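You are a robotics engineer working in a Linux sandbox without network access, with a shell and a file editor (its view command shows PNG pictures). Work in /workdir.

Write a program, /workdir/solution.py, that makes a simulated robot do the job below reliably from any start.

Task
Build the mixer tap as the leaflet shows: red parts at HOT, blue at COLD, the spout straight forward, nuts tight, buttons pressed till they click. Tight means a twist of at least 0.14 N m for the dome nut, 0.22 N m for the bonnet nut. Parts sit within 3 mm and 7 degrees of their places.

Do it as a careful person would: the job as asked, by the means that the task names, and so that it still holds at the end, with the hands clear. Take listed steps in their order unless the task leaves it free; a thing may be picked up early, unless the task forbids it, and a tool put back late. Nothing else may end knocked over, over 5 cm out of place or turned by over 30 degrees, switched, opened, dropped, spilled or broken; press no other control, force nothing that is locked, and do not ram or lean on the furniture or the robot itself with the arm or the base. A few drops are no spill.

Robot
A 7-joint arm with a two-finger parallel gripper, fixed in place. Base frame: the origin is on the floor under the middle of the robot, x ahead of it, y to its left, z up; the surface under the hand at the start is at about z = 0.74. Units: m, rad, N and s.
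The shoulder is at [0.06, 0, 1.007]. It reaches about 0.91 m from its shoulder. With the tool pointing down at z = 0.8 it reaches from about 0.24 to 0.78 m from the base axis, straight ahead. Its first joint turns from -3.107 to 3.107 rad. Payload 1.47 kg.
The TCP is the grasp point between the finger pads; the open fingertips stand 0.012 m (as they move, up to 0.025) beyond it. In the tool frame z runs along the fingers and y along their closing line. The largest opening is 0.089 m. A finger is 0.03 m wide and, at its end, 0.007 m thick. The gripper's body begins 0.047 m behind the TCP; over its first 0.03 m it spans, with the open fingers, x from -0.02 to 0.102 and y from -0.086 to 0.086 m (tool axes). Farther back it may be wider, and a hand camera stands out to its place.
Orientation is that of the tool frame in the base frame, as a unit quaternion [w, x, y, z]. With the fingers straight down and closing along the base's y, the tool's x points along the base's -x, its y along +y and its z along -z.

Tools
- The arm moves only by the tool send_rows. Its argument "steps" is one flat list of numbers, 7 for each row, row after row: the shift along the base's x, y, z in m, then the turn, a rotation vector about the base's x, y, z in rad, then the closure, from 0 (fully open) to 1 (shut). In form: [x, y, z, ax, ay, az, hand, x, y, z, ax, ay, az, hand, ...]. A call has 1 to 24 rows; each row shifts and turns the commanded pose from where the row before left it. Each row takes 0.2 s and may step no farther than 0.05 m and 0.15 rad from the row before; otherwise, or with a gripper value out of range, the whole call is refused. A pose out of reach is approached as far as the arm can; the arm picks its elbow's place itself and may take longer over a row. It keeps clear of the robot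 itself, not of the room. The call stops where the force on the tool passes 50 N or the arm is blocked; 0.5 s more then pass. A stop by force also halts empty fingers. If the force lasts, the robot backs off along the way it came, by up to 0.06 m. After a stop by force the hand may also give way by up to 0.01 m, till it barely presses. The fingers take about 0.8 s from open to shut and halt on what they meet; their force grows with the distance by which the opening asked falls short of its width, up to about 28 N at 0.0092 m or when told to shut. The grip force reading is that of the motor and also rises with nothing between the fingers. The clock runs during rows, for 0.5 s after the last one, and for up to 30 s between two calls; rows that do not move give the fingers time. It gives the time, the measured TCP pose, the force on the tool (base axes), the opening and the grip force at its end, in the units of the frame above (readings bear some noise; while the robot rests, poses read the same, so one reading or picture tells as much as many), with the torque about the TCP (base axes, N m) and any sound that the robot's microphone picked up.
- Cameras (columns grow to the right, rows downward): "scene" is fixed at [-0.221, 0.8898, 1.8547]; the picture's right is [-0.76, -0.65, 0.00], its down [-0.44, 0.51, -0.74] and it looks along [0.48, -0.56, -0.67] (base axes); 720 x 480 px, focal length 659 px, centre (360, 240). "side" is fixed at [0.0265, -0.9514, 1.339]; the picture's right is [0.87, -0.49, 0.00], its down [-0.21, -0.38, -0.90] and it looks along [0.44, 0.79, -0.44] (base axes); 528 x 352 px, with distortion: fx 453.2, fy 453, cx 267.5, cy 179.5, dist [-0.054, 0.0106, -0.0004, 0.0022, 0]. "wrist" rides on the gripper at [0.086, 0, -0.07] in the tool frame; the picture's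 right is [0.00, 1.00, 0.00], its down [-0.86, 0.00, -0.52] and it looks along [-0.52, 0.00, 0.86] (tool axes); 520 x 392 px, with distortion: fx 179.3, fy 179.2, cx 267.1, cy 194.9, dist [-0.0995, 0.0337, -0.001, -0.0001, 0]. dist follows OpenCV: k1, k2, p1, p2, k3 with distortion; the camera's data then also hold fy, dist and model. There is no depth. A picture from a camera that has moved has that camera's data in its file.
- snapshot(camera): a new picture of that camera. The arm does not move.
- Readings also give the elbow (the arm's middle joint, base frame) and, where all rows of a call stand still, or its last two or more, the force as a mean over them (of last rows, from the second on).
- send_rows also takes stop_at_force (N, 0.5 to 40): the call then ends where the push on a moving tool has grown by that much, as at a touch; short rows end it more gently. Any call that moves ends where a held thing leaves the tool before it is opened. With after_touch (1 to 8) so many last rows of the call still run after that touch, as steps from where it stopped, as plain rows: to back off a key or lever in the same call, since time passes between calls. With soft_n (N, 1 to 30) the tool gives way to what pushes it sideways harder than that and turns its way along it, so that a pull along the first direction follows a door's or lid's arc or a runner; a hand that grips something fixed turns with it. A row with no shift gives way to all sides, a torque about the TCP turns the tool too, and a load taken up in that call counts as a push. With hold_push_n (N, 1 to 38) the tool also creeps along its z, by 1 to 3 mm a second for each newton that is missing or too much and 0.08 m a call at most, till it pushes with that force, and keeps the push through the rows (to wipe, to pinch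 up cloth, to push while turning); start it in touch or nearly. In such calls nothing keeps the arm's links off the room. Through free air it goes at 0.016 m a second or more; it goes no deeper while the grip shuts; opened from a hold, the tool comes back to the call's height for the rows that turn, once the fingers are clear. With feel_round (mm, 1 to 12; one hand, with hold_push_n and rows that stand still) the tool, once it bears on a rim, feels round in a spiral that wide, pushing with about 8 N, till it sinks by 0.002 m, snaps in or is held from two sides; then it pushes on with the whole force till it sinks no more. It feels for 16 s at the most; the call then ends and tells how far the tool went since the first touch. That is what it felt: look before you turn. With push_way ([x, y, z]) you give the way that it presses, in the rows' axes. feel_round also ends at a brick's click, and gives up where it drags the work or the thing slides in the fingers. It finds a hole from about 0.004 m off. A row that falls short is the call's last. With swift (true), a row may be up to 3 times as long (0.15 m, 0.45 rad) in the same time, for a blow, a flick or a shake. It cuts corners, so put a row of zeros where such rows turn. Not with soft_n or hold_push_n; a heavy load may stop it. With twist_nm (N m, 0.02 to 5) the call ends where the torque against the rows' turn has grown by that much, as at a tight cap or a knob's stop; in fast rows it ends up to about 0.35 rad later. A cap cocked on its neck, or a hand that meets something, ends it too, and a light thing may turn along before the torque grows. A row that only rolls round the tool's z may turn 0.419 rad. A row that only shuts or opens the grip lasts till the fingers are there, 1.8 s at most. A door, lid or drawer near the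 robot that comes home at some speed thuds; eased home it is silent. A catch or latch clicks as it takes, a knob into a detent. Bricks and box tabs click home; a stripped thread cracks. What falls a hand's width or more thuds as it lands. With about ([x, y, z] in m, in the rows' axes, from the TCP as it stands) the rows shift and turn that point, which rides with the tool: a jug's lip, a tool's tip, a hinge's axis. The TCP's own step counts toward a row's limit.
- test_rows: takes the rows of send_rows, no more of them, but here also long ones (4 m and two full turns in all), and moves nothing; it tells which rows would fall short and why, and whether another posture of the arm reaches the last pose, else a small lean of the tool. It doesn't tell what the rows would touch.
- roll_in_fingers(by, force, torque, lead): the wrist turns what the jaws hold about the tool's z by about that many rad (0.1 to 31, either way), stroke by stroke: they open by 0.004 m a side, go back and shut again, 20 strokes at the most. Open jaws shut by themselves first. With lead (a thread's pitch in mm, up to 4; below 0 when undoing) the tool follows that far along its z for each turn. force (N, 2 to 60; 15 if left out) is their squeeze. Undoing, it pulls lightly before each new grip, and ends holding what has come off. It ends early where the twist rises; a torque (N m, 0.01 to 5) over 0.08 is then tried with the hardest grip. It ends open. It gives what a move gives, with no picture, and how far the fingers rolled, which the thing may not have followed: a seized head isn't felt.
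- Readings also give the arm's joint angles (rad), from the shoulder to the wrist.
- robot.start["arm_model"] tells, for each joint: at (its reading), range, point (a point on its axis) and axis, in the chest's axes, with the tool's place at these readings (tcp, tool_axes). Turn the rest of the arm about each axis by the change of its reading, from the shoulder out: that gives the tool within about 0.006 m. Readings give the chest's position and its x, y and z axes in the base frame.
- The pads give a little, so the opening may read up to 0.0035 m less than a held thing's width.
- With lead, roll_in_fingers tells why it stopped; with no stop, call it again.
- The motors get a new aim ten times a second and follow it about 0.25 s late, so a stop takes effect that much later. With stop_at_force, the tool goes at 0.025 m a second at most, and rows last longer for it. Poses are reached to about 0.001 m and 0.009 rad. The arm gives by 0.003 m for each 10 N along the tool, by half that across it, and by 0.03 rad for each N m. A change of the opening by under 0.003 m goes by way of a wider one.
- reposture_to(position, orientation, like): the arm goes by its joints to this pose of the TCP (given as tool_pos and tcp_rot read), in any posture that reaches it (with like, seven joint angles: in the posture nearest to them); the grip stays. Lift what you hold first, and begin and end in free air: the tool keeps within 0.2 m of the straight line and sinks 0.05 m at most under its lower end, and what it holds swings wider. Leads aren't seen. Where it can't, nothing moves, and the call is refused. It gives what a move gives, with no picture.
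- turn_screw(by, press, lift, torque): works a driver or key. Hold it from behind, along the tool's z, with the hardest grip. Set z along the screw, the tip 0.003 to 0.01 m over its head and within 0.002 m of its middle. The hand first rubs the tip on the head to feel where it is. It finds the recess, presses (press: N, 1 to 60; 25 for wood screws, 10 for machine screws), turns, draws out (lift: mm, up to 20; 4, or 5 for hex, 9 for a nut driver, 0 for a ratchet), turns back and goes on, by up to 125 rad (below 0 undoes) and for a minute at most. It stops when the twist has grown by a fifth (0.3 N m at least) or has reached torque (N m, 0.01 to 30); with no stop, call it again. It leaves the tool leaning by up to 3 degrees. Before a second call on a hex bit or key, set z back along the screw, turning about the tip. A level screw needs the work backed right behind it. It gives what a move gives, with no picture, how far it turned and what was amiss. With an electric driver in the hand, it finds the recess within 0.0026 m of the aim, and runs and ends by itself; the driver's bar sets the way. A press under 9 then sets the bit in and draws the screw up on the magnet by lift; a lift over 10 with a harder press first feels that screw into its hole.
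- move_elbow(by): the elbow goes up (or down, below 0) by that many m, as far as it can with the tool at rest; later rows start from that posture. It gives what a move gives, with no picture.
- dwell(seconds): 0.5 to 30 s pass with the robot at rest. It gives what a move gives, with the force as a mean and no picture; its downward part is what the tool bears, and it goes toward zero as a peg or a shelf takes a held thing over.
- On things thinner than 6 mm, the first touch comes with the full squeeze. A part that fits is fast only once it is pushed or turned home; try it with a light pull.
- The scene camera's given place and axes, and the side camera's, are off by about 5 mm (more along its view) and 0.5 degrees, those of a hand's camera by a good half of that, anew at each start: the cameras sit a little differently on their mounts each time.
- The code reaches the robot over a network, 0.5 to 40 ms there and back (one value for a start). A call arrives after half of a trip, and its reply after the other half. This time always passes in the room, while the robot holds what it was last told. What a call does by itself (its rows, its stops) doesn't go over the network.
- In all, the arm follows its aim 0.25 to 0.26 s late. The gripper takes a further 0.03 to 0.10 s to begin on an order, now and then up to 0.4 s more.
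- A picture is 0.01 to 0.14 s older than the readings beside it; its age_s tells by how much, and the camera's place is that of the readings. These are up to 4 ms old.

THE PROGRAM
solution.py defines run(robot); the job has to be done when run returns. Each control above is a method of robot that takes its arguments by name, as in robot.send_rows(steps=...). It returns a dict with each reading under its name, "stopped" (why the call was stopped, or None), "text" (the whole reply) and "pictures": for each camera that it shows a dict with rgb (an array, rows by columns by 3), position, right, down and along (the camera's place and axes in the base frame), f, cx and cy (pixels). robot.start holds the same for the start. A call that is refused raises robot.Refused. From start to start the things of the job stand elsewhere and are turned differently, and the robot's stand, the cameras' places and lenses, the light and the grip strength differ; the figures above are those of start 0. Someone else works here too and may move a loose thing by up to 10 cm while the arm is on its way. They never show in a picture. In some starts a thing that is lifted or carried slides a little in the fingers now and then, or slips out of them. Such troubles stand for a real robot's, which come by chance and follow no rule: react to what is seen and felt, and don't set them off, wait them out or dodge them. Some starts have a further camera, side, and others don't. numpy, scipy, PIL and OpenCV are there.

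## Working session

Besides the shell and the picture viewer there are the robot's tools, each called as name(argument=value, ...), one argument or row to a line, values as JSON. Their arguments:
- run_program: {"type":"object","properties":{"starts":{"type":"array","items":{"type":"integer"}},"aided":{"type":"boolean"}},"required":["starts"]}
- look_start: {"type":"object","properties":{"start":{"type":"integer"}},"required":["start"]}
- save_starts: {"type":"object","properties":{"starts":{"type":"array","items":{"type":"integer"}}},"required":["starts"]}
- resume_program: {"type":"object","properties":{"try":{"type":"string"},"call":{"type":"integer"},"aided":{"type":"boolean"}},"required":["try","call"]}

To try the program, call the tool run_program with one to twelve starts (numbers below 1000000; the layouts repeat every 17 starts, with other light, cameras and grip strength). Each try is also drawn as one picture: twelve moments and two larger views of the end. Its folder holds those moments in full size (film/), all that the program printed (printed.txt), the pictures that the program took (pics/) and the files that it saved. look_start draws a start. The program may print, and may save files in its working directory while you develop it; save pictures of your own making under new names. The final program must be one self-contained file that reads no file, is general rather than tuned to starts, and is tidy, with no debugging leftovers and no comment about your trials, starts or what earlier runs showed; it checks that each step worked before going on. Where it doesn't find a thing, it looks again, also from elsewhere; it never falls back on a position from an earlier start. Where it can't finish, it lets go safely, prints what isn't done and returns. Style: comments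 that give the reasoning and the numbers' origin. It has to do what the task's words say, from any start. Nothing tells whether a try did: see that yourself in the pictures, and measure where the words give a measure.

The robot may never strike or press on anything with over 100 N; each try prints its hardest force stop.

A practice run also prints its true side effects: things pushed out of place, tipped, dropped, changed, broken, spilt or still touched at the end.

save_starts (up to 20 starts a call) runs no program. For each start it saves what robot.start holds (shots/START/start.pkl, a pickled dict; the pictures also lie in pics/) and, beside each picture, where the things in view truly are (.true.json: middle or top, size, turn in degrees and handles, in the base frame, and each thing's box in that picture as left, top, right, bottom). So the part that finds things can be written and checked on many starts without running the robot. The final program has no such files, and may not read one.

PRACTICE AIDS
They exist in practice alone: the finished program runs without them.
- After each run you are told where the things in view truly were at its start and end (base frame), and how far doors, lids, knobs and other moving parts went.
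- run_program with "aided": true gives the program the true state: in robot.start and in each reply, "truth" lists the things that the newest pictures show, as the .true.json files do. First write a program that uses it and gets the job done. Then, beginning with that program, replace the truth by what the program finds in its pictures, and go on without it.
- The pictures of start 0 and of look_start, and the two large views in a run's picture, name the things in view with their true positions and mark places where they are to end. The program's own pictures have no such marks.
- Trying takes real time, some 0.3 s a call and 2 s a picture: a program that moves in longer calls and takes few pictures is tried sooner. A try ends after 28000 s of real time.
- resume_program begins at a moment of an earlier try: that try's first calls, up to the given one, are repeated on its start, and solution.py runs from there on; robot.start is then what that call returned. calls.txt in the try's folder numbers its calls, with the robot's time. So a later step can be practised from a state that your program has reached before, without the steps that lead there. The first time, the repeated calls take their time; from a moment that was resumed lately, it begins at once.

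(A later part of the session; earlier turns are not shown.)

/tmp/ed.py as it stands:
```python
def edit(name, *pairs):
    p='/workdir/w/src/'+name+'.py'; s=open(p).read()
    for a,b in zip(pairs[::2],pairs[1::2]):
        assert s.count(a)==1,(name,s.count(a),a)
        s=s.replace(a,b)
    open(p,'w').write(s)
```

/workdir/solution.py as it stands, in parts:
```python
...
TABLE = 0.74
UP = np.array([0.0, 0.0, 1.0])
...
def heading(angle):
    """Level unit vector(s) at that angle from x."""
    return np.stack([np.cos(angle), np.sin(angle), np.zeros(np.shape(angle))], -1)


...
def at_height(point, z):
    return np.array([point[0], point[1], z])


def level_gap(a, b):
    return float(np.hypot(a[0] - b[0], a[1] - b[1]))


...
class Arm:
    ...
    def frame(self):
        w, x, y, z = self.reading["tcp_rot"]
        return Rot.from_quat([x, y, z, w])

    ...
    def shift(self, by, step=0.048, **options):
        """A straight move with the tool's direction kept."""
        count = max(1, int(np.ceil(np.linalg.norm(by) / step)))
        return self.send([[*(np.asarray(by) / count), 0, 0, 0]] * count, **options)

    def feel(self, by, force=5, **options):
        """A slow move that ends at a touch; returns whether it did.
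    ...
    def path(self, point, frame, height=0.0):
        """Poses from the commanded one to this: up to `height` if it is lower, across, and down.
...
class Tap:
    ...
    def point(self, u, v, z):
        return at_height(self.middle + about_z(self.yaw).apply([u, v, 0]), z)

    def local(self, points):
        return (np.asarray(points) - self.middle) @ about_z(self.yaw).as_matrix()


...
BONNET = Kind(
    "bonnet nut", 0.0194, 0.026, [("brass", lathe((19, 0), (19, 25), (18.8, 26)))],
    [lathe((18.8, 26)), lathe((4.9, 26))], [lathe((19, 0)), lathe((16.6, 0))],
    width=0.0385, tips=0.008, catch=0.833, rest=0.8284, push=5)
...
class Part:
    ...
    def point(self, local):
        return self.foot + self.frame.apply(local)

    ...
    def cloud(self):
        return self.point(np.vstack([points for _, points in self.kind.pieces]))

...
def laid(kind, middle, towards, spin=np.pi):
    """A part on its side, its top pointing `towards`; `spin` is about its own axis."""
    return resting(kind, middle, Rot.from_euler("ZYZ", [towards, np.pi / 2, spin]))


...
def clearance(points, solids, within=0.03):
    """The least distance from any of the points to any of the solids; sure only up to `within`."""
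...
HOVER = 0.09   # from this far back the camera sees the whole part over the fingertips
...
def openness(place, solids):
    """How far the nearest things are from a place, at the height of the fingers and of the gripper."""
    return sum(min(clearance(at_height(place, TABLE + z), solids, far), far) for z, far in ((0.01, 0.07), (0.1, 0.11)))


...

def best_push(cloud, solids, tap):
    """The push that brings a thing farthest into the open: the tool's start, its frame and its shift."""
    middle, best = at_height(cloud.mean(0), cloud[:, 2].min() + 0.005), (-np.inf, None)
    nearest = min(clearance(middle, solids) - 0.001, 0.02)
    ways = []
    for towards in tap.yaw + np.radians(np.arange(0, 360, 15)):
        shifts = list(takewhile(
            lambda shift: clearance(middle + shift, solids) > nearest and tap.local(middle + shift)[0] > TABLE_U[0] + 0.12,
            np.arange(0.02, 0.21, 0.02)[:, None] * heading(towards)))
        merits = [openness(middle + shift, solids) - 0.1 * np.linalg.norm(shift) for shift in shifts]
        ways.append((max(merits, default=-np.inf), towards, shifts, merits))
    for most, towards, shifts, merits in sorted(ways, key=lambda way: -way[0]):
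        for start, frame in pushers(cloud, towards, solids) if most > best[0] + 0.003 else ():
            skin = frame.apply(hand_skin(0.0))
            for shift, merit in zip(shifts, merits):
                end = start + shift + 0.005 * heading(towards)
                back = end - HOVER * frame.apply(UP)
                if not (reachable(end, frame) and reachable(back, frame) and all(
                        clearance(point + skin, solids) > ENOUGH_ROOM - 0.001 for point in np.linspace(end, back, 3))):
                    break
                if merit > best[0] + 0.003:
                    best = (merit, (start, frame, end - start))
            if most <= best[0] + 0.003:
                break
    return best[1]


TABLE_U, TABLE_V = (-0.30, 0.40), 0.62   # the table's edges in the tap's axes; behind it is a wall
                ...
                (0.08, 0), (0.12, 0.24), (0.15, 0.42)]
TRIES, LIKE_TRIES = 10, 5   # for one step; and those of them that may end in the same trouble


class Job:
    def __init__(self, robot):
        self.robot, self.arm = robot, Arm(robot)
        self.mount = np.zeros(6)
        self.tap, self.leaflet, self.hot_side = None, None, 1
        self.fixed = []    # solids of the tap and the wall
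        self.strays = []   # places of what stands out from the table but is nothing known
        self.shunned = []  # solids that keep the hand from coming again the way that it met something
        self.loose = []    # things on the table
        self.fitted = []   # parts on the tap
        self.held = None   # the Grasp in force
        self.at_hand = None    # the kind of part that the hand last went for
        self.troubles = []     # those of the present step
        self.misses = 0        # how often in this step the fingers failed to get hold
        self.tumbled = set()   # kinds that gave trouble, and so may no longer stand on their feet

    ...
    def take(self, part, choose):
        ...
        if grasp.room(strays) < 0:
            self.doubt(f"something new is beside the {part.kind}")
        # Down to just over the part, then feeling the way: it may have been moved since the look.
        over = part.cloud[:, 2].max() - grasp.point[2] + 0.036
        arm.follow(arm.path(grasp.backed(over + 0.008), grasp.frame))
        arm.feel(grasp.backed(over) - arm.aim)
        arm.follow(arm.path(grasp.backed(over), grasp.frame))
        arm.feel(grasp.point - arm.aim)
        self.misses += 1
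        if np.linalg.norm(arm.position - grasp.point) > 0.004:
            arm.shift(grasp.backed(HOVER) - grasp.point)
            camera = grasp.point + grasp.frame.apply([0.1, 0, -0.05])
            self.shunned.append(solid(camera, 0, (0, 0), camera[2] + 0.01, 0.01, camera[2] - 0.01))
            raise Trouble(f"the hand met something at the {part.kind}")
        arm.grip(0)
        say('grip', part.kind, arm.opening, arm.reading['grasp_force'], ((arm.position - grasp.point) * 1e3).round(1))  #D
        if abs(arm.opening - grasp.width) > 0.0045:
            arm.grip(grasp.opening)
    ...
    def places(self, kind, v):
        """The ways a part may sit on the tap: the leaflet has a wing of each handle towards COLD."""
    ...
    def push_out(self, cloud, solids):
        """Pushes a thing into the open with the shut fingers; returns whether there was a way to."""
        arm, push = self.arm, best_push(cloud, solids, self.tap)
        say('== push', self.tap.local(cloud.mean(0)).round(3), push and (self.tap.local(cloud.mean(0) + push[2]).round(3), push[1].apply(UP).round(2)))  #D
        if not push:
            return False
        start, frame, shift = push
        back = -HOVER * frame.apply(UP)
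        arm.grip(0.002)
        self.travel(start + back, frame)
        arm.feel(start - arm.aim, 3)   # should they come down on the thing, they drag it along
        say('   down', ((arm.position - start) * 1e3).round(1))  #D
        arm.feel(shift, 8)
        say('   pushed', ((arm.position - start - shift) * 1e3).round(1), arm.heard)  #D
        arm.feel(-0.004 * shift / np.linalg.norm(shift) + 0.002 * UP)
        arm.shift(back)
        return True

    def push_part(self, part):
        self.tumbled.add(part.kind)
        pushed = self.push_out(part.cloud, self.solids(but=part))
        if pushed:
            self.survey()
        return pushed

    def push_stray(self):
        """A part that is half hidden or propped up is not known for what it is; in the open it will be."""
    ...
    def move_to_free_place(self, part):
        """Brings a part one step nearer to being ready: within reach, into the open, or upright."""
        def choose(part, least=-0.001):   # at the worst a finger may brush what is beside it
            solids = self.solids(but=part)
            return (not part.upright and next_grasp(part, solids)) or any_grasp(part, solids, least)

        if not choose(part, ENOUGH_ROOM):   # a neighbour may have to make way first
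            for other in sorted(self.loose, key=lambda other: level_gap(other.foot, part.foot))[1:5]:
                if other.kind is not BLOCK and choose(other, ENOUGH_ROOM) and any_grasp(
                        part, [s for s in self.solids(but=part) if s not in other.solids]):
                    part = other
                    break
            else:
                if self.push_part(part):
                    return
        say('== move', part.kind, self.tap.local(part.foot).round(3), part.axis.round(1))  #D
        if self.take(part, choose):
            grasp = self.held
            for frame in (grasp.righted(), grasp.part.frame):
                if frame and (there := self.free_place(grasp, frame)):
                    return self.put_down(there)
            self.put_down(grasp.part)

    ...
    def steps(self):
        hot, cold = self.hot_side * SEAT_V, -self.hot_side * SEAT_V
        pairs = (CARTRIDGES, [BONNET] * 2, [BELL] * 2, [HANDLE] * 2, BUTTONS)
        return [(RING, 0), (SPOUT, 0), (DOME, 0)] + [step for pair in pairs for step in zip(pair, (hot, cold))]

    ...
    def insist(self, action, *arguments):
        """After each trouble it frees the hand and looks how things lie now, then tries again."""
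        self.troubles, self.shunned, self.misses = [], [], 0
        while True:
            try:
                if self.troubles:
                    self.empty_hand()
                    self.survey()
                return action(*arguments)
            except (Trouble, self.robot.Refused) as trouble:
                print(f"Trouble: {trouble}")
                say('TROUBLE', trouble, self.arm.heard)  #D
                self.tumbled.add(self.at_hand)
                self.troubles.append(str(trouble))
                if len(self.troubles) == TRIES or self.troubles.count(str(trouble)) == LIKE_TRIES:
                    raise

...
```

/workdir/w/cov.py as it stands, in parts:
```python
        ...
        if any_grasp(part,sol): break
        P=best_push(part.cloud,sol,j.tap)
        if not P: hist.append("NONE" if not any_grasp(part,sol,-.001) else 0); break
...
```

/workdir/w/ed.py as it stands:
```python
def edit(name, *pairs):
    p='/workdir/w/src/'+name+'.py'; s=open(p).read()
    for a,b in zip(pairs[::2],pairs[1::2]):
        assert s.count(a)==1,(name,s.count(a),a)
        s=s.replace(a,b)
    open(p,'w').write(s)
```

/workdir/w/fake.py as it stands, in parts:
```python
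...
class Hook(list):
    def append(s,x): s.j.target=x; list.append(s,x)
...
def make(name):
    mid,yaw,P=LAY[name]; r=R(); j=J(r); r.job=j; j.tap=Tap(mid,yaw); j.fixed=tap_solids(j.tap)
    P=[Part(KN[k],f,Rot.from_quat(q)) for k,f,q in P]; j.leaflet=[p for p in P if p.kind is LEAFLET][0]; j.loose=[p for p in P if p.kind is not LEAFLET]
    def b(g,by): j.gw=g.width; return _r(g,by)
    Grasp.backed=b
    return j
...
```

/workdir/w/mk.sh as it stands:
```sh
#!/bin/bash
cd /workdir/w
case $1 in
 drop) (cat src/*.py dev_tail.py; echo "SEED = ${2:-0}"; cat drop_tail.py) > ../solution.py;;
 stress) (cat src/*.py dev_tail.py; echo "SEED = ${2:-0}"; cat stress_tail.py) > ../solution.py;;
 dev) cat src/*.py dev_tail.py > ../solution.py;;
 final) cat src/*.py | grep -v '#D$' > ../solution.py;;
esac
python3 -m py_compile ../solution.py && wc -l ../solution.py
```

run_program(
  starts=[60,61,62,63],
  aided=true,
)

```text
start 60: the program did not end by itself; ended at 12048 s after 7268 calls; force stops 0; side effects: none; picture: runs/032_start60/film.png
truly, at the start (base frame, m): bearing ring middle [0.698, 0.072, 0.745], turned 43.0 degrees; swing spout middle [0.712, -0.258, 0.763], turned 172.0 degrees; valve cartridge middle [0.458, 0.072, 0.777], turned 68.0 degrees; bell cover middle [0.383, 0.186, 0.755], turned 128.0 degrees; three-wing handle middle [0.525, 0.006, 0.75], turned 102.0 degrees; valve cartridge middle [0.504, 0.107, 0.777], turned 174.0 degrees; bell cover middle [0.501, -0.225, 0.755], turned -177.0 degrees; three-wing handle middle [0.682, -0.105, 0.75], turned -94.0 degrees; dome nut middle [0.456, -0.071, 0.75], turned 45.0 degrees; bonnet nut middle [0.556, 0.305, 0.753], turned 124.0 degrees; index button middle [0.569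, 0.37, 0.746], turned -50.0 degrees; bonnet nut middle [0.368, -0.129, 0.753], turned -67.0 degrees; index button middle [0.474, 0.37, 0.746], turned -93.0 degrees; cartridge block middle [0.645, 0.39, 0.751], turned -90.0 degrees
truly, at the end (base frame, m): bearing ring middle [0.6, 0.081, 0.821], turned 104.0 degrees; swing spout middle [0.529, 0.077, 0.847], turned -88.0 degrees; valve cartridge middle [0.513, 0.146, 0.751], turned 146.0 degrees; bell cover middle [0.325, 0.182, 0.755], turned 30.0 degrees; three-wing handle middle [0.321, 0.052, 0.75], turned 67.0 degrees; valve cartridge middle [0.6, 0.004, 0.845], turned -10.0 degrees; bell cover middle [0.563, -0.368, 0.763], turned 70.0 degrees; three-wing handle middle [0.643, -0.367, 0.75], turned 59.0 degrees; dome nut middle [0.6, 0.08, 0.88], turned -117.0 degrees; bonnet nut middle [0.553, 0.496, 0.753], turned 128.0 degrees; index button middle [0.569, 0.37, 0.746], turned -50.0 degrees; bonnet nut middle [0.404, -0.369, 0.753], turned -176.0 degrees; index button middle [0.6, 0.042, 0.815], turned 179.0 degrees; cartridge block middle [0.645, 0.39, 0.751], turned -90.0 degrees; tap leaflet middle [0.87, 0.035, 0.873], turned -91.0 degrees
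Trouble: the red cartridge is not in its place
Trouble: the red cartridge could not be brought to hand
Trouble: the red cartridge could not be brought to hand
Trouble: the red cartridge could not be brought to hand
Trouble: no blue cartridge was found
Trouble: the blue cartridge is not in its place
Trouble: the blue cartridge has slid in the fingers
Trouble: the bonnet nut is not in its place
Trouble: the bonnet nut is not in its place
Trouble: the bell cover is not in its place
Trouble: the bell cover is not in its place
Trouble: the hand met something at the bell cover
Trouble: the handle is not in its place
Trouble: the handle is not in its place
Trouble: the red button could not be brought to hand
Trouble: the red button could not be brought to hand
Trouble: the red button could not be brought to hand
Trouble: the blue button is not in its place
Trouble: no blue button was found
Trouble: no blue button was found
Trouble: no blue button was found
The tap is built.

start 61: the program did not end by itself; ended at 8700 s after 5422 calls; force stops 0; side effects: mixer nut hot on the floor; mixer cold on the floor; picture: runs/032_start61/film.png
truly, at the start (base frame, m): bearing ring middle [0.206, 0.349, 0.745], turned 76.0 degrees; swing spout middle [0.731, 0.247, 0.763], turned -173.0 degrees; valve cartridge middle [0.359, 0.807, 0.777], turned 120.0 degrees; bell cover middle [0.04, 0.693, 0.755], turned 62.0 degrees; three-wing handle middle [0.538, 0.382, 0.75], turned -31.0 degrees; valve cartridge middle [0.177, 0.538, 0.777], turned 27.0 degrees; bell cover middle [0.378, 0.24, 0.755], turned 22.0 degrees; three-wing handle middle [0.506, 0.23, 0.75], turned -133.0 degrees; dome nut middle [0.25, 0.272, 0.75], turned -129.0 degrees; bonnet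 nut middle [0.191, 0.479, 0.753], turned -38.0 degrees; index button middle [0.205, 0.593, 0.746], turned 180.0 degrees; bonnet nut middle [0.416, 0.304, 0.753], turned -136.0 degrees; index button middle [0.122, 0.692, 0.746], turned 121.0 degrees
truly, at the end (base frame, m): bearing ring middle [0.368, 0.481, 0.821], turned 142.0 degrees; swing spout middle [0.318, 0.43, 0.847], turned -45.0 degrees; valve cartridge middle [0.314, 0.535, 0.845], turned 17.0 degrees; bell cover middle [0.368, 0.481, 0.883], turned 41.0 degrees; three-wing handle middle [0.41, 0.604, 0.753], turned -43.0 degrees; valve cartridge middle [1.373, -1.437, 0.011], turned 139.0 degrees; bell cover middle [0.249, 0.357, 0.764], turned -63.0 degrees; three-wing handle middle [0.315, 0.389, 0.75], turned 151.0 degrees; dome nut middle [0.368, 0.481, 0.88], turned -50.0 degrees; bonnet nut middle [0.707, 0.184, 0.013], turned 50.0 degrees; index button middle [-0.092, 0.656, 0.746], turned -153.0 degrees; bonnet nut middle [0.368, 0.481, 0.881], turned -49.0 degrees; cartridge block middle [0.18, 0.732, 0.751], turned -45.0 degrees; tap leaflet middle [0.563, 0.619, 0.873], turned -41.0 degrees
Trouble: the red cartridge is not in its place
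Trouble: the blue cartridge is not in its place
Trouble: no blue cartridge was found
Trouble: no blue cartridge was found
Trouble: no blue cartridge was found
Trouble: the bonnet nut is not in its place
Trouble: dropped on purpose
Trouble: no bonnet nut was found
Trouble: no bonnet nut was found
Trouble: no bonnet nut was found
Trouble: the bell cover is not in its place
Trouble: dropped on purpose
Trouble: the handle is not in its place
Trouble: the fingers did not find the handle
Trouble: the handle is not in its place
Trouble: the handle could not be brought to hand
Trouble: the handle could not be brought to hand
Trouble: the handle could not be brought to hand
Trouble: the red button is not in its place
Trouble: the blue button is not in its place
Trouble: no blue button was found
Trouble: no blue button was found
Trouble: no blue button was found
The tap is built.

start 62: the program ran to its end; ended at 2637 s after 1744 calls; force stops 0; side effects: mixer nut hot on the floor; mixer button hot on the floor; picture: runs/032_start62/film.png
truly, at the start (base frame, m): bearing ring middle [0.641, 0.178, 0.745], turned -140.0 degrees; swing spout middle [0.706, -0.022, 0.763], turned 128.0 degrees; valve cartridge middle [0.583, 0.399, 0.777], turned 155.0 degrees; bell cover middle [0.216, 0.503, 0.755], turned -116.0 degrees; three-wing handle middle [0.662, 0.26, 0.75], turned -144.0 degrees; valve cartridge middle [0.172, 0.56, 0.777], turned -102.0 degrees; bell cover middle [0.576, 0.122, 0.755], turned -167.0 degrees; three-wing handle middle [0.759, 0.137, 0.75], turned 110.0 degrees; dome nut middle [0.493, 0.163, 0.75], turned -119.0 degrees; bonnet nut middle [0.375, 0.271, 0.753], turned 12.0 degrees; index button middle [0.327, 0.49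, 0.746], turned -153.0 degrees; bonnet nut middle [0.434, 0.228, 0.753], turned 74.0 degrees; index button middle [0.431, 0.712, 0.746], turned -120.0 degrees; cartridge block middle [0.286, 0.626, 0.751], turned -45.0 degrees
truly, at the end (base frame, m): bearing ring middle [0.474, 0.374, 0.821], turned 152.0 degrees; swing spout middle [0.424, 0.324, 0.847], turned -45.0 degrees; valve cartridge middle [0.42, 0.429, 0.845], turned -20.0 degrees; bell cover middle [0.414, 0.431, 0.862], turned -127.0 degrees; three-wing handle middle [0.534, 0.318, 0.866], turned -44.0 degrees; valve cartridge middle [0.511, 0.422, 0.751], turned 51.0 degrees; bell cover middle [0.528, 0.32, 0.821], turned -167.0 degrees; three-wing handle middle [0.531, 0.332, 0.846], turned 74.0 degrees; dome nut middle [0.474, 0.375, 0.88], turned 61.0 degrees; bonnet nut middle [0.409, 0.839, 0.02], turned 92.0 degrees; index button middle [-0.852, -0.254, 0.009], turned 93.0 degrees; bonnet nut middle [0.633, 0.21, 0.76], turned 171.0 degrees; index button middle [0.699, 0.086, 0.746], turned 129.0 degrees; cartridge block middle [0.286, 0.626, 0.751], turned -45.0 degrees; tap leaflet middle [0.625, 0.568, 0.873], turned -44.0 degrees
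Trouble: the red cartridge is not in its place
Trouble: the blue cartridge is not in its place
Trouble: the hand has no room at the blue cartridge
Trouble: the hand has no room at the blue cartridge
Trouble: the hand has no room at the blue cartridge
Trouble: the bonnet nut is not in its place
Trouble: the bonnet nut is not in its place
Trouble: the bell cover sticks
Trouble: no bell cover was found
Trouble: no bell cover was found
Trouble: no bell cover was found
Trouble: the bell cover is not in its place
Trouble: no bell cover was found
Trouble: no bell cover was found
Trouble: no bell cover was found
Trouble: a part slipped out of the fingers
Trouble: a part slipped out of the fingers
Trouble: the handle is not in its place
Trouble: dropped on purpose
Trouble: no red button was found
Trouble: no red button was found
Trouble: no red button was found
Trouble: the blue button is not in its place
The tap is built.

start 63: the program ran to its end; ended at 1737 s after 1112 calls; force stops 0; side effects: mixer handle hot on the floor; picture: runs/032_start63/film.png
truly, at the start (base frame, m): bearing ring middle [0.13, 0.599, 0.745], turned 126.0 degrees; swing spout middle [0.574, 0.169, 0.763], turned -165.0 degrees; valve cartridge middle [0.259, 0.45, 0.777], turned -98.0 degrees; bell cover middle [-0.004, 0.622, 0.755], turned 85.0 degrees; three-wing handle middle [0.347, 0.204, 0.75], turned -72.0 degrees; valve cartridge middle [0.305, 0.461, 0.777], turned -51.0 degrees; bell cover middle [0.824, 0.131, 0.755], turned -91.0 degrees; three-wing handle middle [0.549, 0.438, 0.75], turned 2.0 degrees; dome nut middle [0.236, 0.262, 0.75], turned -137.0 degrees; bonnet nut middle [0.23, 0.377, 0.753], turned 26.0 degrees; index button middle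 [0.159, 0.651, 0.746], turned 66.0 degrees; bonnet nut middle [0.395, 0.303, 0.753], turned 91.0 degrees; index button middle [0.196, 0.56, 0.746], turned 154.0 degrees
truly, at the end (base frame, m): 
Trouble: the red cartridge is not in its place
Trouble: the fingers did not find the red cartridge
Trouble: the blue cartridge is not in its place
Trouble: the bonnet nut is not in its place
Trouble: the bonnet nut is not in its place
Trouble: the bell cover is not in its place
Trouble: dropped on purpose
Trouble: the bell cover is not where it was
Trouble: no bell cover was found
Trouble: no bell cover was found
Trouble: no bell cover was found
Trouble: the handle is not in its place
Trouble: the handle is not in its place
Trouble: the red button is not in its place
Trouble: the blue button is not in its place
The tap is built.
```

```bash
cd /workdir/w; cp final_v5.py ../solution.py; cd ../runs; for s in 60 61 62 63; do echo "## $s pushes $(grep -c '== push' 032_start$s/dbg.txt) $(grep END 032_start$s/dbg.txt)"; grep -E "RESULT|Traceback|Error" 032_start$s/dbg.txt | cut -c1-70 | tr '\n' ';'; echo; done; grep -E "== push|pushed|  down|== move|DROPPED|RESULT" 032_start60/dbg.txt | sed -E 's/ +/ /g; s/array//g' | cut -c1-110 | sed -n 1,40p; echo; grep -A26 "DROPPED handle" 032_start61/dbg.txt | grep -E "== push|pushed|== move" | sed -E 's/ +/ /g; s/array//g' | cut -c1-110 | tail -14; echo;  grep -E "== push|pushed|UNSEEN|RESULT" 032_start63/dbg.txt | sed -E 's/ +/ /g; s/array//g' | cut -c1-110 | head -40
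```

```text
## 60 pushes 102 [7268] END time 12048.4 wall 17169.16956090927 MB 2522
[78] RESULT fitted bearing ring;[92] RESULT fitted spout;[107] RESULT fitted dome nut;[3199] RESULT FAILED red cartridge the red cartridge could not be brou;[3386] RESULT fitted blue cartridge;[3467] RESULT got bonnet nut [-0.233 -0.208  0.74 ];[3638] RESULT got bonnet nut [-0.095 -0.032  0.766];[3722] RESULT got bell cover [-0.1   -0.306  0.74 ];[3872] RESULT got bell cover [0.086 0.067 0.765];[3955] RESULT got handle [ 0.081 -0.18   0.74 ];[4047] RESULT got handle [ 0.143 -0.056  0.76 ];[7071] RESULT FAILED red button the red button could not be brought to;[7268] RESULT FAILED blue button no blue button was found;
## 61 pushes 68 [5422] END time 8700.3 wall 11865.317350149155 MB 1931
[43] RESULT fitted bearing ring;[67] RESULT fitted spout;[82] RESULT fitted dome nut;[246] RESULT fitted red cartridge;[439] RESULT FAILED blue cartridge no blue cartridge was found;[517] RESULT got bonnet nut [-0.091 -0.158  0.74 ];[1602] RESULT FAILED bonnet nut no bonnet nut was found;[1682] RESULT got bell cover [-0.08   0.382  0.74 ];[1759] RESULT got bell cover [-0.14   0.067  0.74 ];[1957] RESULT got handle [-0.002 -0.341  0.74 ];[5159] RESULT FAILED handle the handle could not be brought to hand;[5237] RESULT got red button [-0.015  0.273  0.74 ];[5422] RESULT FAILED blue button no blue button was found;
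## 62 pushes 11 [1744] END time 2636.6 wall 3619.4413895606995 MB 796
[63] RESULT fitted bearing ring;[78] RESULT fitted spout;[93] RESULT fitted dome nut;[218] RESULT fitted red cartridge;[361] RESULT FAILED blue cartridge the hand has no room at the blue ca;[442] RESULT got bonnet nut [-0.2   -0.141  0.74 ];[525] RESULT got bonnet nut [ 0.075 -0.091  0.759];[765] RESULT FAILED bell cover no bell cover was found;[946] RESULT FAILED bell cover no bell cover was found;[1024] RESULT got handle [ 0.029 -0.375  0.74 ];[1234] RESULT fitted handle;[1408] RESULT FAILED red button no red button was found;[1688] RESULT got blue button [ 0.143 -0.301  0.752];
## 63 pushes 1 [1112] END time 1736.9 wall 2125.9760191440582 MB 601
[65] RESULT fitted bearing ring;[80] RESULT fitted spout;[94] RESULT fitted dome nut;[211] RESULT fitted red cartridge;[288] RESULT fitted blue cartridge;[330] RESULT got bonnet nut [-0.137 -0.112  0.74 ];[381] RESULT got bonnet nut [-0.04  0.45  0.74];[479] RESULT got bell cover [-0.053  0.347  0.74 ];[713] RESULT FAILED bell cover no bell cover was found;[791] RESULT got handle [ 0.08  -0.175  0.74 ];[936] RESULT got handle [ 0.086 -0.223  0.76 ];[1024] RESULT got red button [-0.053  0.196  0.752];[1108] RESULT got blue button [ 0.106 -0.     0.752];
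[28] == move handle [-0.073 -0.079 0.74 ] [0. 0. 1.]
[41] == move blue cartridge [-0.096 0.028 0.74 ] [0. 0. 1.]
[52] == move red cartridge [-0.142 -0.008 0.74 ] [0. 0. 1.]
[78] RESULT fitted bearing ring
[92] RESULT fitted spout
[107] RESULT fitted dome nut
[118] DROPPED red cartridge [-0.038 0.022 0.964]
[179] == push [-0.09 0.067 0.751] (([-0.069, 0.054, 0.751]), ([-0.49, -0.28, -0.83]))
[182] down [ 1.4 -0.2 -0.1]
[183] pushed [-0.2 -0.5 -0.2] heard: thud
[239] == push [-0.09 0.069 0.751] (([-0.069, 0.056, 0.751]), ([-0.49, -0.28, -0.83]))
[242] down [1.2 1.2 0.7]
[243] pushed [-0.5 0.6 1.3] heard: thud
[299] == push [-0.09 0.069 0.751] (([-0.069, 0.056, 0.751]), ([-0.49, -0.28, -0.83]))
[302] down [-0.2 0.7 0.7]
[303] pushed [ 0.6 -0.2 0.9] heard: thud
[361] == push [-0.09 0.067 0.751] (([-0.069, 0.054, 0.751]), ([-0.49, -0.28, -0.83]))
[364] down [-0.9 0.2 -0.4]
[365] pushed [0.4 2.9 0.1] heard: thud
[421] == push [-0.09 0.067 0.751] (([-0.069, 0.054, 0.751]), ([-0.49, -0.28, -0.83]))
[424] down [-0.2 -0.7 0.5]
[425] pushed [ 0.2 -1.8 0.6] heard: thud
[481] == push [-0.088 0.067 0.751] (([-0.067, 0.054, 0.751]), ([-0.49, -0.28, -0.83]))
[484] down [-0.6 1.4 -0.3]
[485] pushed [0.2 0.9 1. ] heard: thud
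[543] == push [-0.088 0.067 0.751] (([-0.067, 0.054, 0.751]), ([-0.49, -0.28, -0.83]))
[546] down [-1. 1.2 0.6]
[547] pushed [-0.4 -0.8 0.1] heard: thud
[603] == push [-0.088 0.065 0.751] (([-0.064, 0.071, 0.751]), ([-0.4 , -0.4 , -0.83]))
[606] down [-1.3 0.8 0.7]
[607] pushed [0.1 0.5 1. ] heard: thud
[663] == push [-0.088 0.067 0.751] (([-0.067, 0.054, 0.751]), ([-0.49, -0.28, -0.83]))
[666] down [-1. 1.1 0.8]
[667] pushed [-1. 1. 1.] heard: thud
[725] == push [-0.088 0.067 0.751] (([-0.067, 0.054, 0.751]), ([-0.49, -0.28, -0.83]))
[728] down [-1. 0.2 1. ]
[729] pushed [ 0.6 0.7 -0.1] heard: thud
[785] == push [-0.088 0.067 0.751] (([-0.067, 0.054, 0.751]), ([-0.49, -0.28, -0.83]))
[788] down [ 0.3 -0.4 0.8]
[789] pushed [-0.6 0.2 0.6] heard: thud


[28] UNSEEN cartridge block [0.047 0.309 0.751] 0
[65] RESULT fitted bearing ring
[80] RESULT fitted spout
[94] RESULT fitted dome nut
[129] UNSEEN bonnet nut [-0.107 -0.045 0.753] 0
[129] UNSEEN three-wing handle [ 0.098 -0.059 0.75 ] 0
[129] UNSEEN bearing ring [-0.082 0.352 0.745] 0
[129] UNSEEN swing spout [-0.076 -0.266 0.763] 0
[129] UNSEEN dome nut [-0.248 0.04 0.75 ] 0
[129] UNSEEN valve cartridge [-0.098 0.155 0.777] 0
[129] UNSEEN cartridge block [0.047 0.309 0.751] 0
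[172] UNSEEN valve cartridge [-0.234 -0.018 0.751] 90
[172] UNSEEN valve cartridge [-0.198 -0.211 0.751] 90
[172] UNSEEN cartridge block [0.047 0.309 0.751] 0
[211] RESULT fitted red cartridge
[246] UNSEEN valve cartridge [-0.128 -0.164 0.751] 90
[246] UNSEEN valve cartridge [-0.102 -0.173 0.751] 90
[246] UNSEEN valve cartridge [-0.095 -0.176 0.777] 0
[246] UNSEEN valve cartridge [-0.057 0.133 0.777] 0
[246] UNSEEN cartridge block [0.047 0.309 0.751] 0
[288] RESULT fitted blue cartridge
[323] UNSEEN valve cartridge [-0.126 -0.03 0.751] 90
[323] UNSEEN valve cartridge [-0.168 -0.279 0.751] 90
[323] UNSEEN valve cartridge [-0.165 -0.245 0.777] 0
[323] UNSEEN bonnet nut [-0.17 0.125 0.753] 0
[323] UNSEEN cartridge block [0.047 0.309 0.751] 0
[330] RESULT got bonnet nut [-0.137 -0.112 0.74 ]
[372] UNSEEN bonnet nut [-0.137 -0.112 0.753] 0
[372] UNSEEN bonnet nut [-0.275 0.002 0.753] 0
[372] UNSEEN cartridge block [0.047 0.309 0.751] 0
[381] RESULT got bonnet nut [-0.04 0.45 0.74]
[401] UNSEEN bonnet nut [-0.04 0.45 0.753] 0
[401] UNSEEN cartridge block [0.047 0.309 0.751] 0
[436] UNSEEN bell cover [-0.16 0.463 0.755] 0
[436] UNSEEN index button [-0.025 0.368 0.746] 0
[436] UNSEEN cartridge block [0.047 0.309 0.751] 0
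[454] UNSEEN index button [-0.025 0.368 0.746] 0
[454] UNSEEN cartridge block [0.047 0.309 0.751] 0
[472] UNSEEN index button [-0.025 0.368 0.746] 0
[472] UNSEEN cartridge block [0.047 0.309 0.751] 0
```

```bash
cd /workdir/w; cat > /tmp/e4.py <<'E'
from ed import edit
edit('c_parts',
'''def best_push(cloud, solids, tap):
    """The push that brings a thing farthest into the open: the tool's start, its frame and its shift."""''',
'''def best_push(cloud, solids, tap, useless):
    """The push that brings a thing farthest into the open, in none of the `useless` directions.

    Returns the tool's start, its frame and its shift, or None.
    """''',
'''        shifts = list(takewhile(
            lambda shift: clearance(middle + shift, solids) > nearest and tap.local(middle + shift)[0] > TABLE_U[0] + 0.12,
            np.arange(0.02, 0.21, 0.02)[:, None] * heading(towards)))
''','''        if any(heading(towards) @ way > 0.9 for way in useless):
            continue
        # The first cm or two only close the gap behind the thing.
        shifts = list(takewhile(is_free, np.arange(0.035, 0.21, 0.02)[:, None] * heading(towards)))
''',
'''    ways = []
    for towards in tap.yaw''','''
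    def is_free(shift):   # it keeps well off the table's edge, as the thing may roll on
        return clearance(middle + shift, solids) > nearest and tap.local(middle + shift)[0] > TABLE_U[0] + 0.12

    ways = []
    for towards in tap.yaw''',
'''    return sum(min(clearance(at_height(place, TABLE + z), solids, far), far) for z, far in ((0.01, 0.07), (0.1, 0.11)))''',
'''    return sum(min(clearance(at_height(place, TABLE + z), solids, far), far)
               for z, far in ((0.01, 0.07), (0.1, 0.11)))''')
edit('e_job',
'''TRIES, LIKE_TRIES = 10, 5   # for one step; and those of them that may end in the same trouble
''','''TRIES, LIKE_TRIES = 9, 4   # for one step; and those of them that may end in the same trouble
PUSHES = 4                 # for one step
''',
'''        self.tumbled = set()   #''','''        self.pushes = []       # of this step: where the thing was, and which way it was pushed
        self.tumbled = set()   #''',
'''        arm, push = self.arm, best_push(cloud, solids, self.tap)
''','''        arm, middle = self.arm, cloud.mean(0)
        useless = [way for place, way in self.pushes if level_gap(place, middle) < 0.015]
        push = len(self.pushes) < PUSHES and best_push(cloud, solids, self.tap, useless)
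''',
'''        back = -HOVER * frame.apply(UP)
''','''        back, way = -HOVER * frame.apply(UP), shift / np.linalg.norm(shift)
        self.pushes.append((middle, way))
''',
'''        arm.feel(-0.004 * shift / np.linalg.norm(shift) + 0.002 * UP)''',
'''        arm.feel(0.002 * UP - 0.004 * way)''',
'''                if self.push_part(part):
                    return
''','''                if not choose(part) and self.push_part(part):
                    return
''',
'''        self.troubles, self.shunned, self.misses = [], [], 0''',
'''        self.troubles, self.shunned, self.pushes, self.misses = [], [], [], 0''',
'''        self.misses += 1
''','''        self.misses += 1   # until the grip proves good
''')
E
python3 /tmp/e4.py && sed -i 's/best_push(part.cloud,sol,j.tap)/best_push(part.cloud,sol,j.tap,[])/' cov.py && bash mk.sh final
cat > /tmp/t.py <<'E'
import sys; sys.path.insert(0,'/workdir/w')
from fake import *
j=make('016_start21'); j.gw=j.w=0.002; j.arm.aim=j.arm.position
st=j.steps(); j.fitted=[j.places(a,b)[0] for a,b in st[:5]]; j.loose=[p for p in j.loose if abs(j.tap.local(p.foot)[1])>.3]
p=laid(BONNET,j.tap.point(-.08,-.086,0),j.tap.yaw+1.57); j.loose.append(p); j.target=p
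print([j.push_part(p) for _ in range(5)],len(j.pushes)); j.pushes=[]; j.loose.remove(p); j.strays=[j.tap.point(.08,.1,0)]; j.push_stray(); print(len(j.pushes),len(j.strays))
E
(timeout 25 python3 /tmp/t.py 2>&1 | tail -4) & timeout 25 python3 fake.py 016_start22 2>&1 | cut -c1-80; wait; grep -nE "say\(|#D|self\.doubts|\.told|self\.off" ../solution.py
```

```text
1917 ../solution.py
016_start22 ok rows 675 cpu 5 worst  moves ['bell cover [-0.209  0.021  0.74 ] [
[True, True, True, True, False] 4
1 1
```

run_program(
  starts=[300,301,302,303,304,305],
)

```text
start 300: the program ran to its end; ended at 562 s after 350 calls; force stops 0; side effects: none; picture: runs/033_start300/film.png
truly, at the start (base frame, m): bearing ring middle [0.641, 0.178, 0.745], turned -140.0 degrees; swing spout middle [0.706, -0.022, 0.763], turned 128.0 degrees; valve cartridge middle [0.583, 0.399, 0.777], turned 155.0 degrees; bell cover middle [0.216, 0.503, 0.755], turned -116.0 degrees; three-wing handle middle [0.662, 0.26, 0.75], turned -144.0 degrees; valve cartridge middle [0.172, 0.56, 0.777], turned -102.0 degrees; bell cover middle [0.576, 0.122, 0.755], turned -167.0 degrees; three-wing handle middle [0.759, 0.137, 0.75], turned 110.0 degrees; dome nut middle [0.493, 0.163, 0.75], turned -119.0 degrees; bonnet nut middle [0.375, 0.271, 0.753], turned 12.0 degrees; index button middle [0.327, 0.49, 0.746], turned -153.0 degrees; bonnet nut middle [0.434, 0.228, 0.753], turned 74.0 degrees; index button middle [0.431, 0.712, 0.746], turned -120.0 degrees
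truly, at the end (base frame, m): bearing ring middle [0.474, 0.374, 0.821], turned 153.0 degrees; swing spout middle [0.423, 0.325, 0.848], turned -45.0 degrees; valve cartridge middle [0.42, 0.429, 0.845], turned -160.0 degrees; bell cover middle [0.421, 0.428, 0.839], turned -101.0 degrees; three-wing handle middle [0.424, 0.425, 0.864], turned -45.0 degrees; valve cartridge middle [0.527, 0.322, 0.845], turned -147.0 degrees; bell cover middle [0.529, 0.322, 0.839], turned -172.0 degrees; three-wing handle middle [0.529, 0.327, 0.864], turned 75.0 degrees; dome nut middle [0.474, 0.375, 0.871], turned 32.0 degrees; bonnet nut middle [0.42, 0.429, 0.837], turned -156.0 degrees; index button middle [0.42, 0.429, 0.881], turned 103.0 degrees; bonnet nut middle [0.528, 0.321, 0.837], turned -146.0 degrees; index button middle [0.527, 0.322, 0.881], turned -164.0 degrees; tap leaflet middle [0.617, 0.559, 0.873], turned -46.0 degrees; cartridge block middle [0.286, 0.626, 0.751], turned -45.0 degrees
The tap is built.

start 301: the program ran to its end; ended at 810 s after 498 calls; force stops 0; side effects: none; picture: runs/033_start301/film.png
truly, at the start (base frame, m): bearing ring middle [0.13, 0.599, 0.745], turned 126.0 degrees; swing spout middle [0.574, 0.169, 0.763], turned -165.0 degrees; valve cartridge middle [0.259, 0.45, 0.777], turned -98.0 degrees; bell cover middle [-0.004, 0.622, 0.755], turned 85.0 degrees; three-wing handle middle [0.347, 0.204, 0.75], turned -72.0 degrees; valve cartridge middle [0.305, 0.461, 0.777], turned -51.0 degrees; bell cover middle [0.824, 0.131, 0.755], turned -91.0 degrees; three-wing handle middle [0.549, 0.438, 0.75], turned 2.0 degrees; dome nut middle [0.236, 0.262, 0.75], turned -137.0 degrees;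 bonnet nut middle [0.23, 0.377, 0.753], turned 26.0 degrees; index button middle [0.159, 0.651, 0.746], turned 66.0 degrees; bonnet nut middle [0.395, 0.303, 0.753], turned 91.0 degrees; index button middle [0.196, 0.56, 0.746], turned 154.0 degrees
truly, at the end (base frame, m): bearing ring middle [0.438, 0.411, 0.821], turned -179.0 degrees; swing spout middle [0.388, 0.36, 0.848], turned -45.0 degrees; valve cartridge middle [0.385, 0.464, 0.845], turned -83.0 degrees; bell cover middle [0.384, 0.463, 0.839], turned 70.0 degrees; three-wing handle middle [0.389, 0.46, 0.864], turned -45.0 degrees; valve cartridge middle [0.493, 0.357, 0.845], turned -73.0 degrees; bell cover middle [0.492, 0.356, 0.839], turned -97.0 degrees; three-wing handle middle [0.496, 0.353, 0.864], turned -46.0 degrees; dome nut middle [0.438, 0.41, 0.871], turned 65.0 degrees; bonnet nut middle [0.385, 0.464, 0.837], turned 141.0 degrees; index button middle [0.385, 0.464, 0.881], turned 41.0 degrees; bonnet nut middle [0.492, 0.356, 0.837], turned -4.0 degrees; index button middle [0.493, 0.357, 0.881], turned 110.0 degrees; tap leaflet middle [0.656, 0.553, 0.873], turned -44.0 degrees; cartridge block middle [0.251, 0.661, 0.751], turned -45.0 degrees
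Trouble: a part slipped out of the fingers
Trouble: a part slipped out of the fingers
The tap is built.

start 302: the program ran to its end; ended at 571 s after 347 calls; force stops 0; side effects: none; picture: runs/033_start302/film.png
truly, at the start (base frame, m): bearing ring middle [0.452, 0.181, 0.745], turned 132.0 degrees; swing spout middle [0.624, -0.419, 0.763], turned 74.0 degrees; valve cartridge middle [0.649, 0.082, 0.777], turned -44.0 degrees; bell cover middle [0.427, 0.029, 0.755], turned 163.0 degrees; three-wing handle middle [0.475, -0.375, 0.75], turned -172.0 degrees; valve cartridge middle [0.633, 0.198, 0.777], turned 75.0 degrees; bell cover middle [0.636, -0.108, 0.755], turned 103.0 degrees; three-wing handle middle [0.575, -0.283, 0.75], turned 171.0 degrees; dome nut middle [0.412, -0.109, 0.75], turned 174.0 degrees; bonnet nut middle [0.447, 0.098, 0.753], turned 77.0 degrees; index button middle [0.399, 0.276, 0.746], turned 162.0 degrees; bonnet nut middle [0.477, -0.246, 0.753], turned -176.0 degrees; index button middle [0.533, 0.354, 0.746], turned 96.0 degrees
truly, at the end (base frame, m): bearing ring middle [0.55, -0.02, 0.821], turned 20.0 degrees; swing spout middle [0.479, -0.02, 0.848], turned -91.0 degrees; valve cartridge middle [0.549, 0.056, 0.845], turned -45.0 degrees; bell cover middle [0.551, 0.056, 0.839], turned -138.0 degrees; three-wing handle middle [0.545, -0.094, 0.864], turned 150.0 degrees; valve cartridge middle [0.55, -0.096, 0.845], turned 44.0 degrees; bell cover middle [0.549, -0.096, 0.839], turned 22.0 degrees; three-wing handle middle [0.55, 0.05, 0.864], turned -90.0 degrees; dome nut middle [0.55, -0.02, 0.871], turned -14.0 degrees; bonnet nut middle [0.55, 0.056, 0.837], turned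 -151.0 degrees; index button middle [0.549, 0.056, 0.881], turned 131.0 degrees; bonnet nut middle [0.55, -0.096, 0.837], turned -20.0 degrees; index button middle [0.55, -0.096, 0.881], turned 75.0 degrees; tap leaflet middle [0.798, -0.042, 0.873], turned -95.0 degrees; cartridge block middle [0.595, 0.29, 0.751], turned -90.0 degrees
The tap is built.

start 303: the program ran to its end; ended at 726 s after 413 calls; force stops 0; side effects: none; picture: runs/033_start303/film.png
truly, at the start (base frame, m): bearing ring middle [0.499, 0.188, 0.745], turned 54.0 degrees; swing spout middle [0.618, -0.235, 0.763], turned 79.0 degrees; valve cartridge middle [0.337, 0.213, 0.777], turned -122.0 degrees; bell cover middle [0.46, 0.376, 0.755], turned -124.0 degrees; three-wing handle middle [0.696, 0.213, 0.75], turned 118.0 degrees; valve cartridge middle [0.671, 0.337, 0.777], turned 30.0 degrees; bell cover middle [0.71, 0.047, 0.755], turned -119.0 degrees; three-wing handle middle [0.472, -0.12, 0.75], turned -75.0 degrees; dome nut middle [0.361, 0.144, 0.75], turned -45.0 degrees; bonnet nut middle [0.479, 0.292, 0.753], turned -62.0 degrees; index button middle [0.576, 0.325, 0.746], turned -38.0 degrees; bonnet nut middle [0.479, -0.049, 0.753], turned -138.0 degrees; index button middle [0.44, 0.509, 0.746], turned -92.0 degrees; cartridge block middle [0.645, 0.44, 0.751], turned -90.0 degrees
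truly, at the end (base frame, m): bearing ring middle [0.6, 0.13, 0.821], turned 129.0 degrees; swing spout middle [0.529, 0.129, 0.848], turned -90.0 degrees; valve cartridge middle [0.6, 0.206, 0.845], turned -142.0 degrees; bell cover middle [0.601, 0.055, 0.839], turned -124.0 degrees; three-wing handle middle [0.596, 0.209, 0.864], turned 150.0 degrees; valve cartridge middle [0.6, 0.054, 0.845], turned 11.0 degrees; bell cover middle [0.601, 0.207, 0.839], turned 61.0 degrees; three-wing handle middle [0.601, 0.049, 0.864], turned -89.0 degrees; dome nut middle [0.6, 0.13, 0.871], turned 60.0 degrees; bonnet nut middle [0.6, 0.206, 0.837], turned 61.0 degrees; index button middle [0.6, 0.206, 0.881], turned -37.0 degrees; bonnet nut middle [0.6, 0.054, 0.837], turned 77.0 degrees; index button middle [0.6, 0.054, 0.881], turned -131.0 degrees; tap leaflet middle [0.865, 0.095, 0.873], turned -92.0 degrees; cartridge block middle [0.645, 0.44, 0.751], turned -90.0 degrees
Trouble: the fingers did not find the bearing ring
Trouble: no bearing ring was found
The tap is built.

start 304: the program ran to its end; ended at 1542 s after 874 calls; force stops 0; side effects: none; picture: runs/033_start304/film.png
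truly, at the start (base frame, m): bearing ring middle [0.24, 0.694, 0.745], turned -13.0 degrees; swing spout middle [0.755, 0.182, 0.763], turned -73.0 degrees; valve cartridge middle [0.203, 0.641, 0.777], turned 139.0 degrees; bell cover middle [0.165, 0.59, 0.755], turned 119.0 degrees; three-wing handle middle [0.601, 0.218, 0.75], turned -106.0 degrees; valve cartridge middle [0.289, 0.547, 0.777], turned -97.0 degrees; bell cover middle [0.52, 0.34, 0.755], turned -127.0 degrees; three-wing handle middle [0.656, 0.305, 0.75], turned -34.0 degrees; dome nut middle [0.354, 0.469, 0.75], turned -166.0 degrees; bonnet nut middle [0.263, 0.484, 0.753], turned -5.0 degrees; index button middle [0.142, 0.712, 0.746], turned 169.0 degrees; bonnet nut middle [0.437, 0.361, 0.753], turned 148.0 degrees; index button middle [0.078, 0.69, 0.746], turned -169.0 degrees
truly, at the end (base frame, m): bearing ring middle [0.439, 0.551, 0.821], turned -127.0 degrees; swing spout middle [0.388, 0.501, 0.848], turned -44.0 degrees; valve cartridge middle [0.384, 0.606, 0.845], turned -176.0 degrees; bell cover middle [0.165, 0.59, 0.755], turned 119.0 degrees; three-wing handle middle [0.601, 0.218, 0.75], turned -106.0 degrees; valve cartridge middle [0.492, 0.498, 0.845], turned -112.0 degrees; bell cover middle [0.519, 0.341, 0.755], turned -128.0 degrees; three-wing handle middle [0.656, 0.305, 0.75], turned -34.0 degrees; dome nut middle [0.438, 0.552, 0.871], turned -48.0 degrees; bonnet nut middle [0.263, 0.484, 0.753], turned -5.0 degrees; index button middle [0.142, 0.712, 0.746], turned 169.0 degrees; bonnet nut middle [0.437, 0.361, 0.753], turned 148.0 degrees; index button middle [0.078, 0.69, 0.746], turned -169.0 degrees; cartridge block middle [0.251, 0.803,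 0.751], turned -45.0 degrees; tap leaflet middle [0.59, 0.688, 0.873], turned -43.0 degrees
Trouble: a part slipped out of the fingers
Trouble: the spout could not be brought to hand
Trouble: the spout could not be brought to hand
Trouble: a part slipped out of the fingers
Trouble: no blue cartridge was found
Trouble: no blue cartridge was found
Trouble: no blue cartridge was found
Trouble: no blue cartridge was found
Stopped: no blue cartridge was found. Not done: blue cartridge, bonnet nut, bonnet nut, bell cover, bell cover, handle, handle, red button, blue button.

start 305: the program ran to its end; ended at 547 s after 351 calls; force stops 0; side effects: none; picture: runs/033_start305/film.png
truly, at the start (base frame, m): bearing ring middle [0.383, 0.3, 0.745], turned 61.0 degrees; swing spout middle [0.59, -0.307, 0.763], turned 49.0 degrees; valve cartridge middle [0.404, 0.237, 0.777], turned 151.0 degrees; bell cover middle [0.462, 0.459, 0.755], turned -156.0 degrees; three-wing handle middle [0.348, -0.082, 0.75], turned -113.0 degrees; valve cartridge middle [0.681, 0.276, 0.777], turned 146.0 degrees; bell cover middle [0.341, -0.216, 0.755], turned 126.0 degrees; three-wing handle middle [0.498, -0.125, 0.75], turned -96.0 degrees; dome nut middle [0.348, 0.2, 0.75], turned 66.0 degrees; bonnet nut middle [0.471, 0.205, 0.753], turned -131.0 degrees; index button middle [0.627, 0.274, 0.746], turned -162.0 degrees; bonnet nut middle [0.446, 0.015, 0.753], turned 141.0 degrees; index button middle [0.467, 0.567, 0.746], turned -64.0 degrees
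truly, at the end (base frame, m): bearing ring middle [0.549, 0.13, 0.821], turned 72.0 degrees; swing spout middle [0.479, 0.13, 0.848], turned -90.0 degrees; valve cartridge middle [0.55, 0.206, 0.845], turned 141.0 degrees; bell cover middle [0.551, 0.206, 0.839], turned -165.0 degrees; three-wing handle middle [0.55, 0.049, 0.864], turned -89.0 degrees; valve cartridge middle [0.549, 0.055, 0.845], turned 137.0 degrees; bell cover middle [0.551, 0.055, 0.839], turned -155.0 degrees; three-wing handle middle [0.55, 0.2, 0.864], turned -90.0 degrees; dome nut middle [0.55, 0.13, 0.871], turned -118.0 degrees; bonnet nut middle [0.55, 0.206, 0.837], turned 33.0 degrees; index button middle [0.55, 0.206, 0.881], turned -133.0 degrees; bonnet nut middle [0.55, 0.054, 0.837], turned -54.0 degrees; index button middle [0.549, 0.055, 0.881], turned -103.0 degrees; tap leaflet middle [0.822, 0.088, 0.873], turned -92.0 degrees; cartridge block middle [0.595, 0.44, 0.751], turned -90.0 degrees
The tap is built.
```

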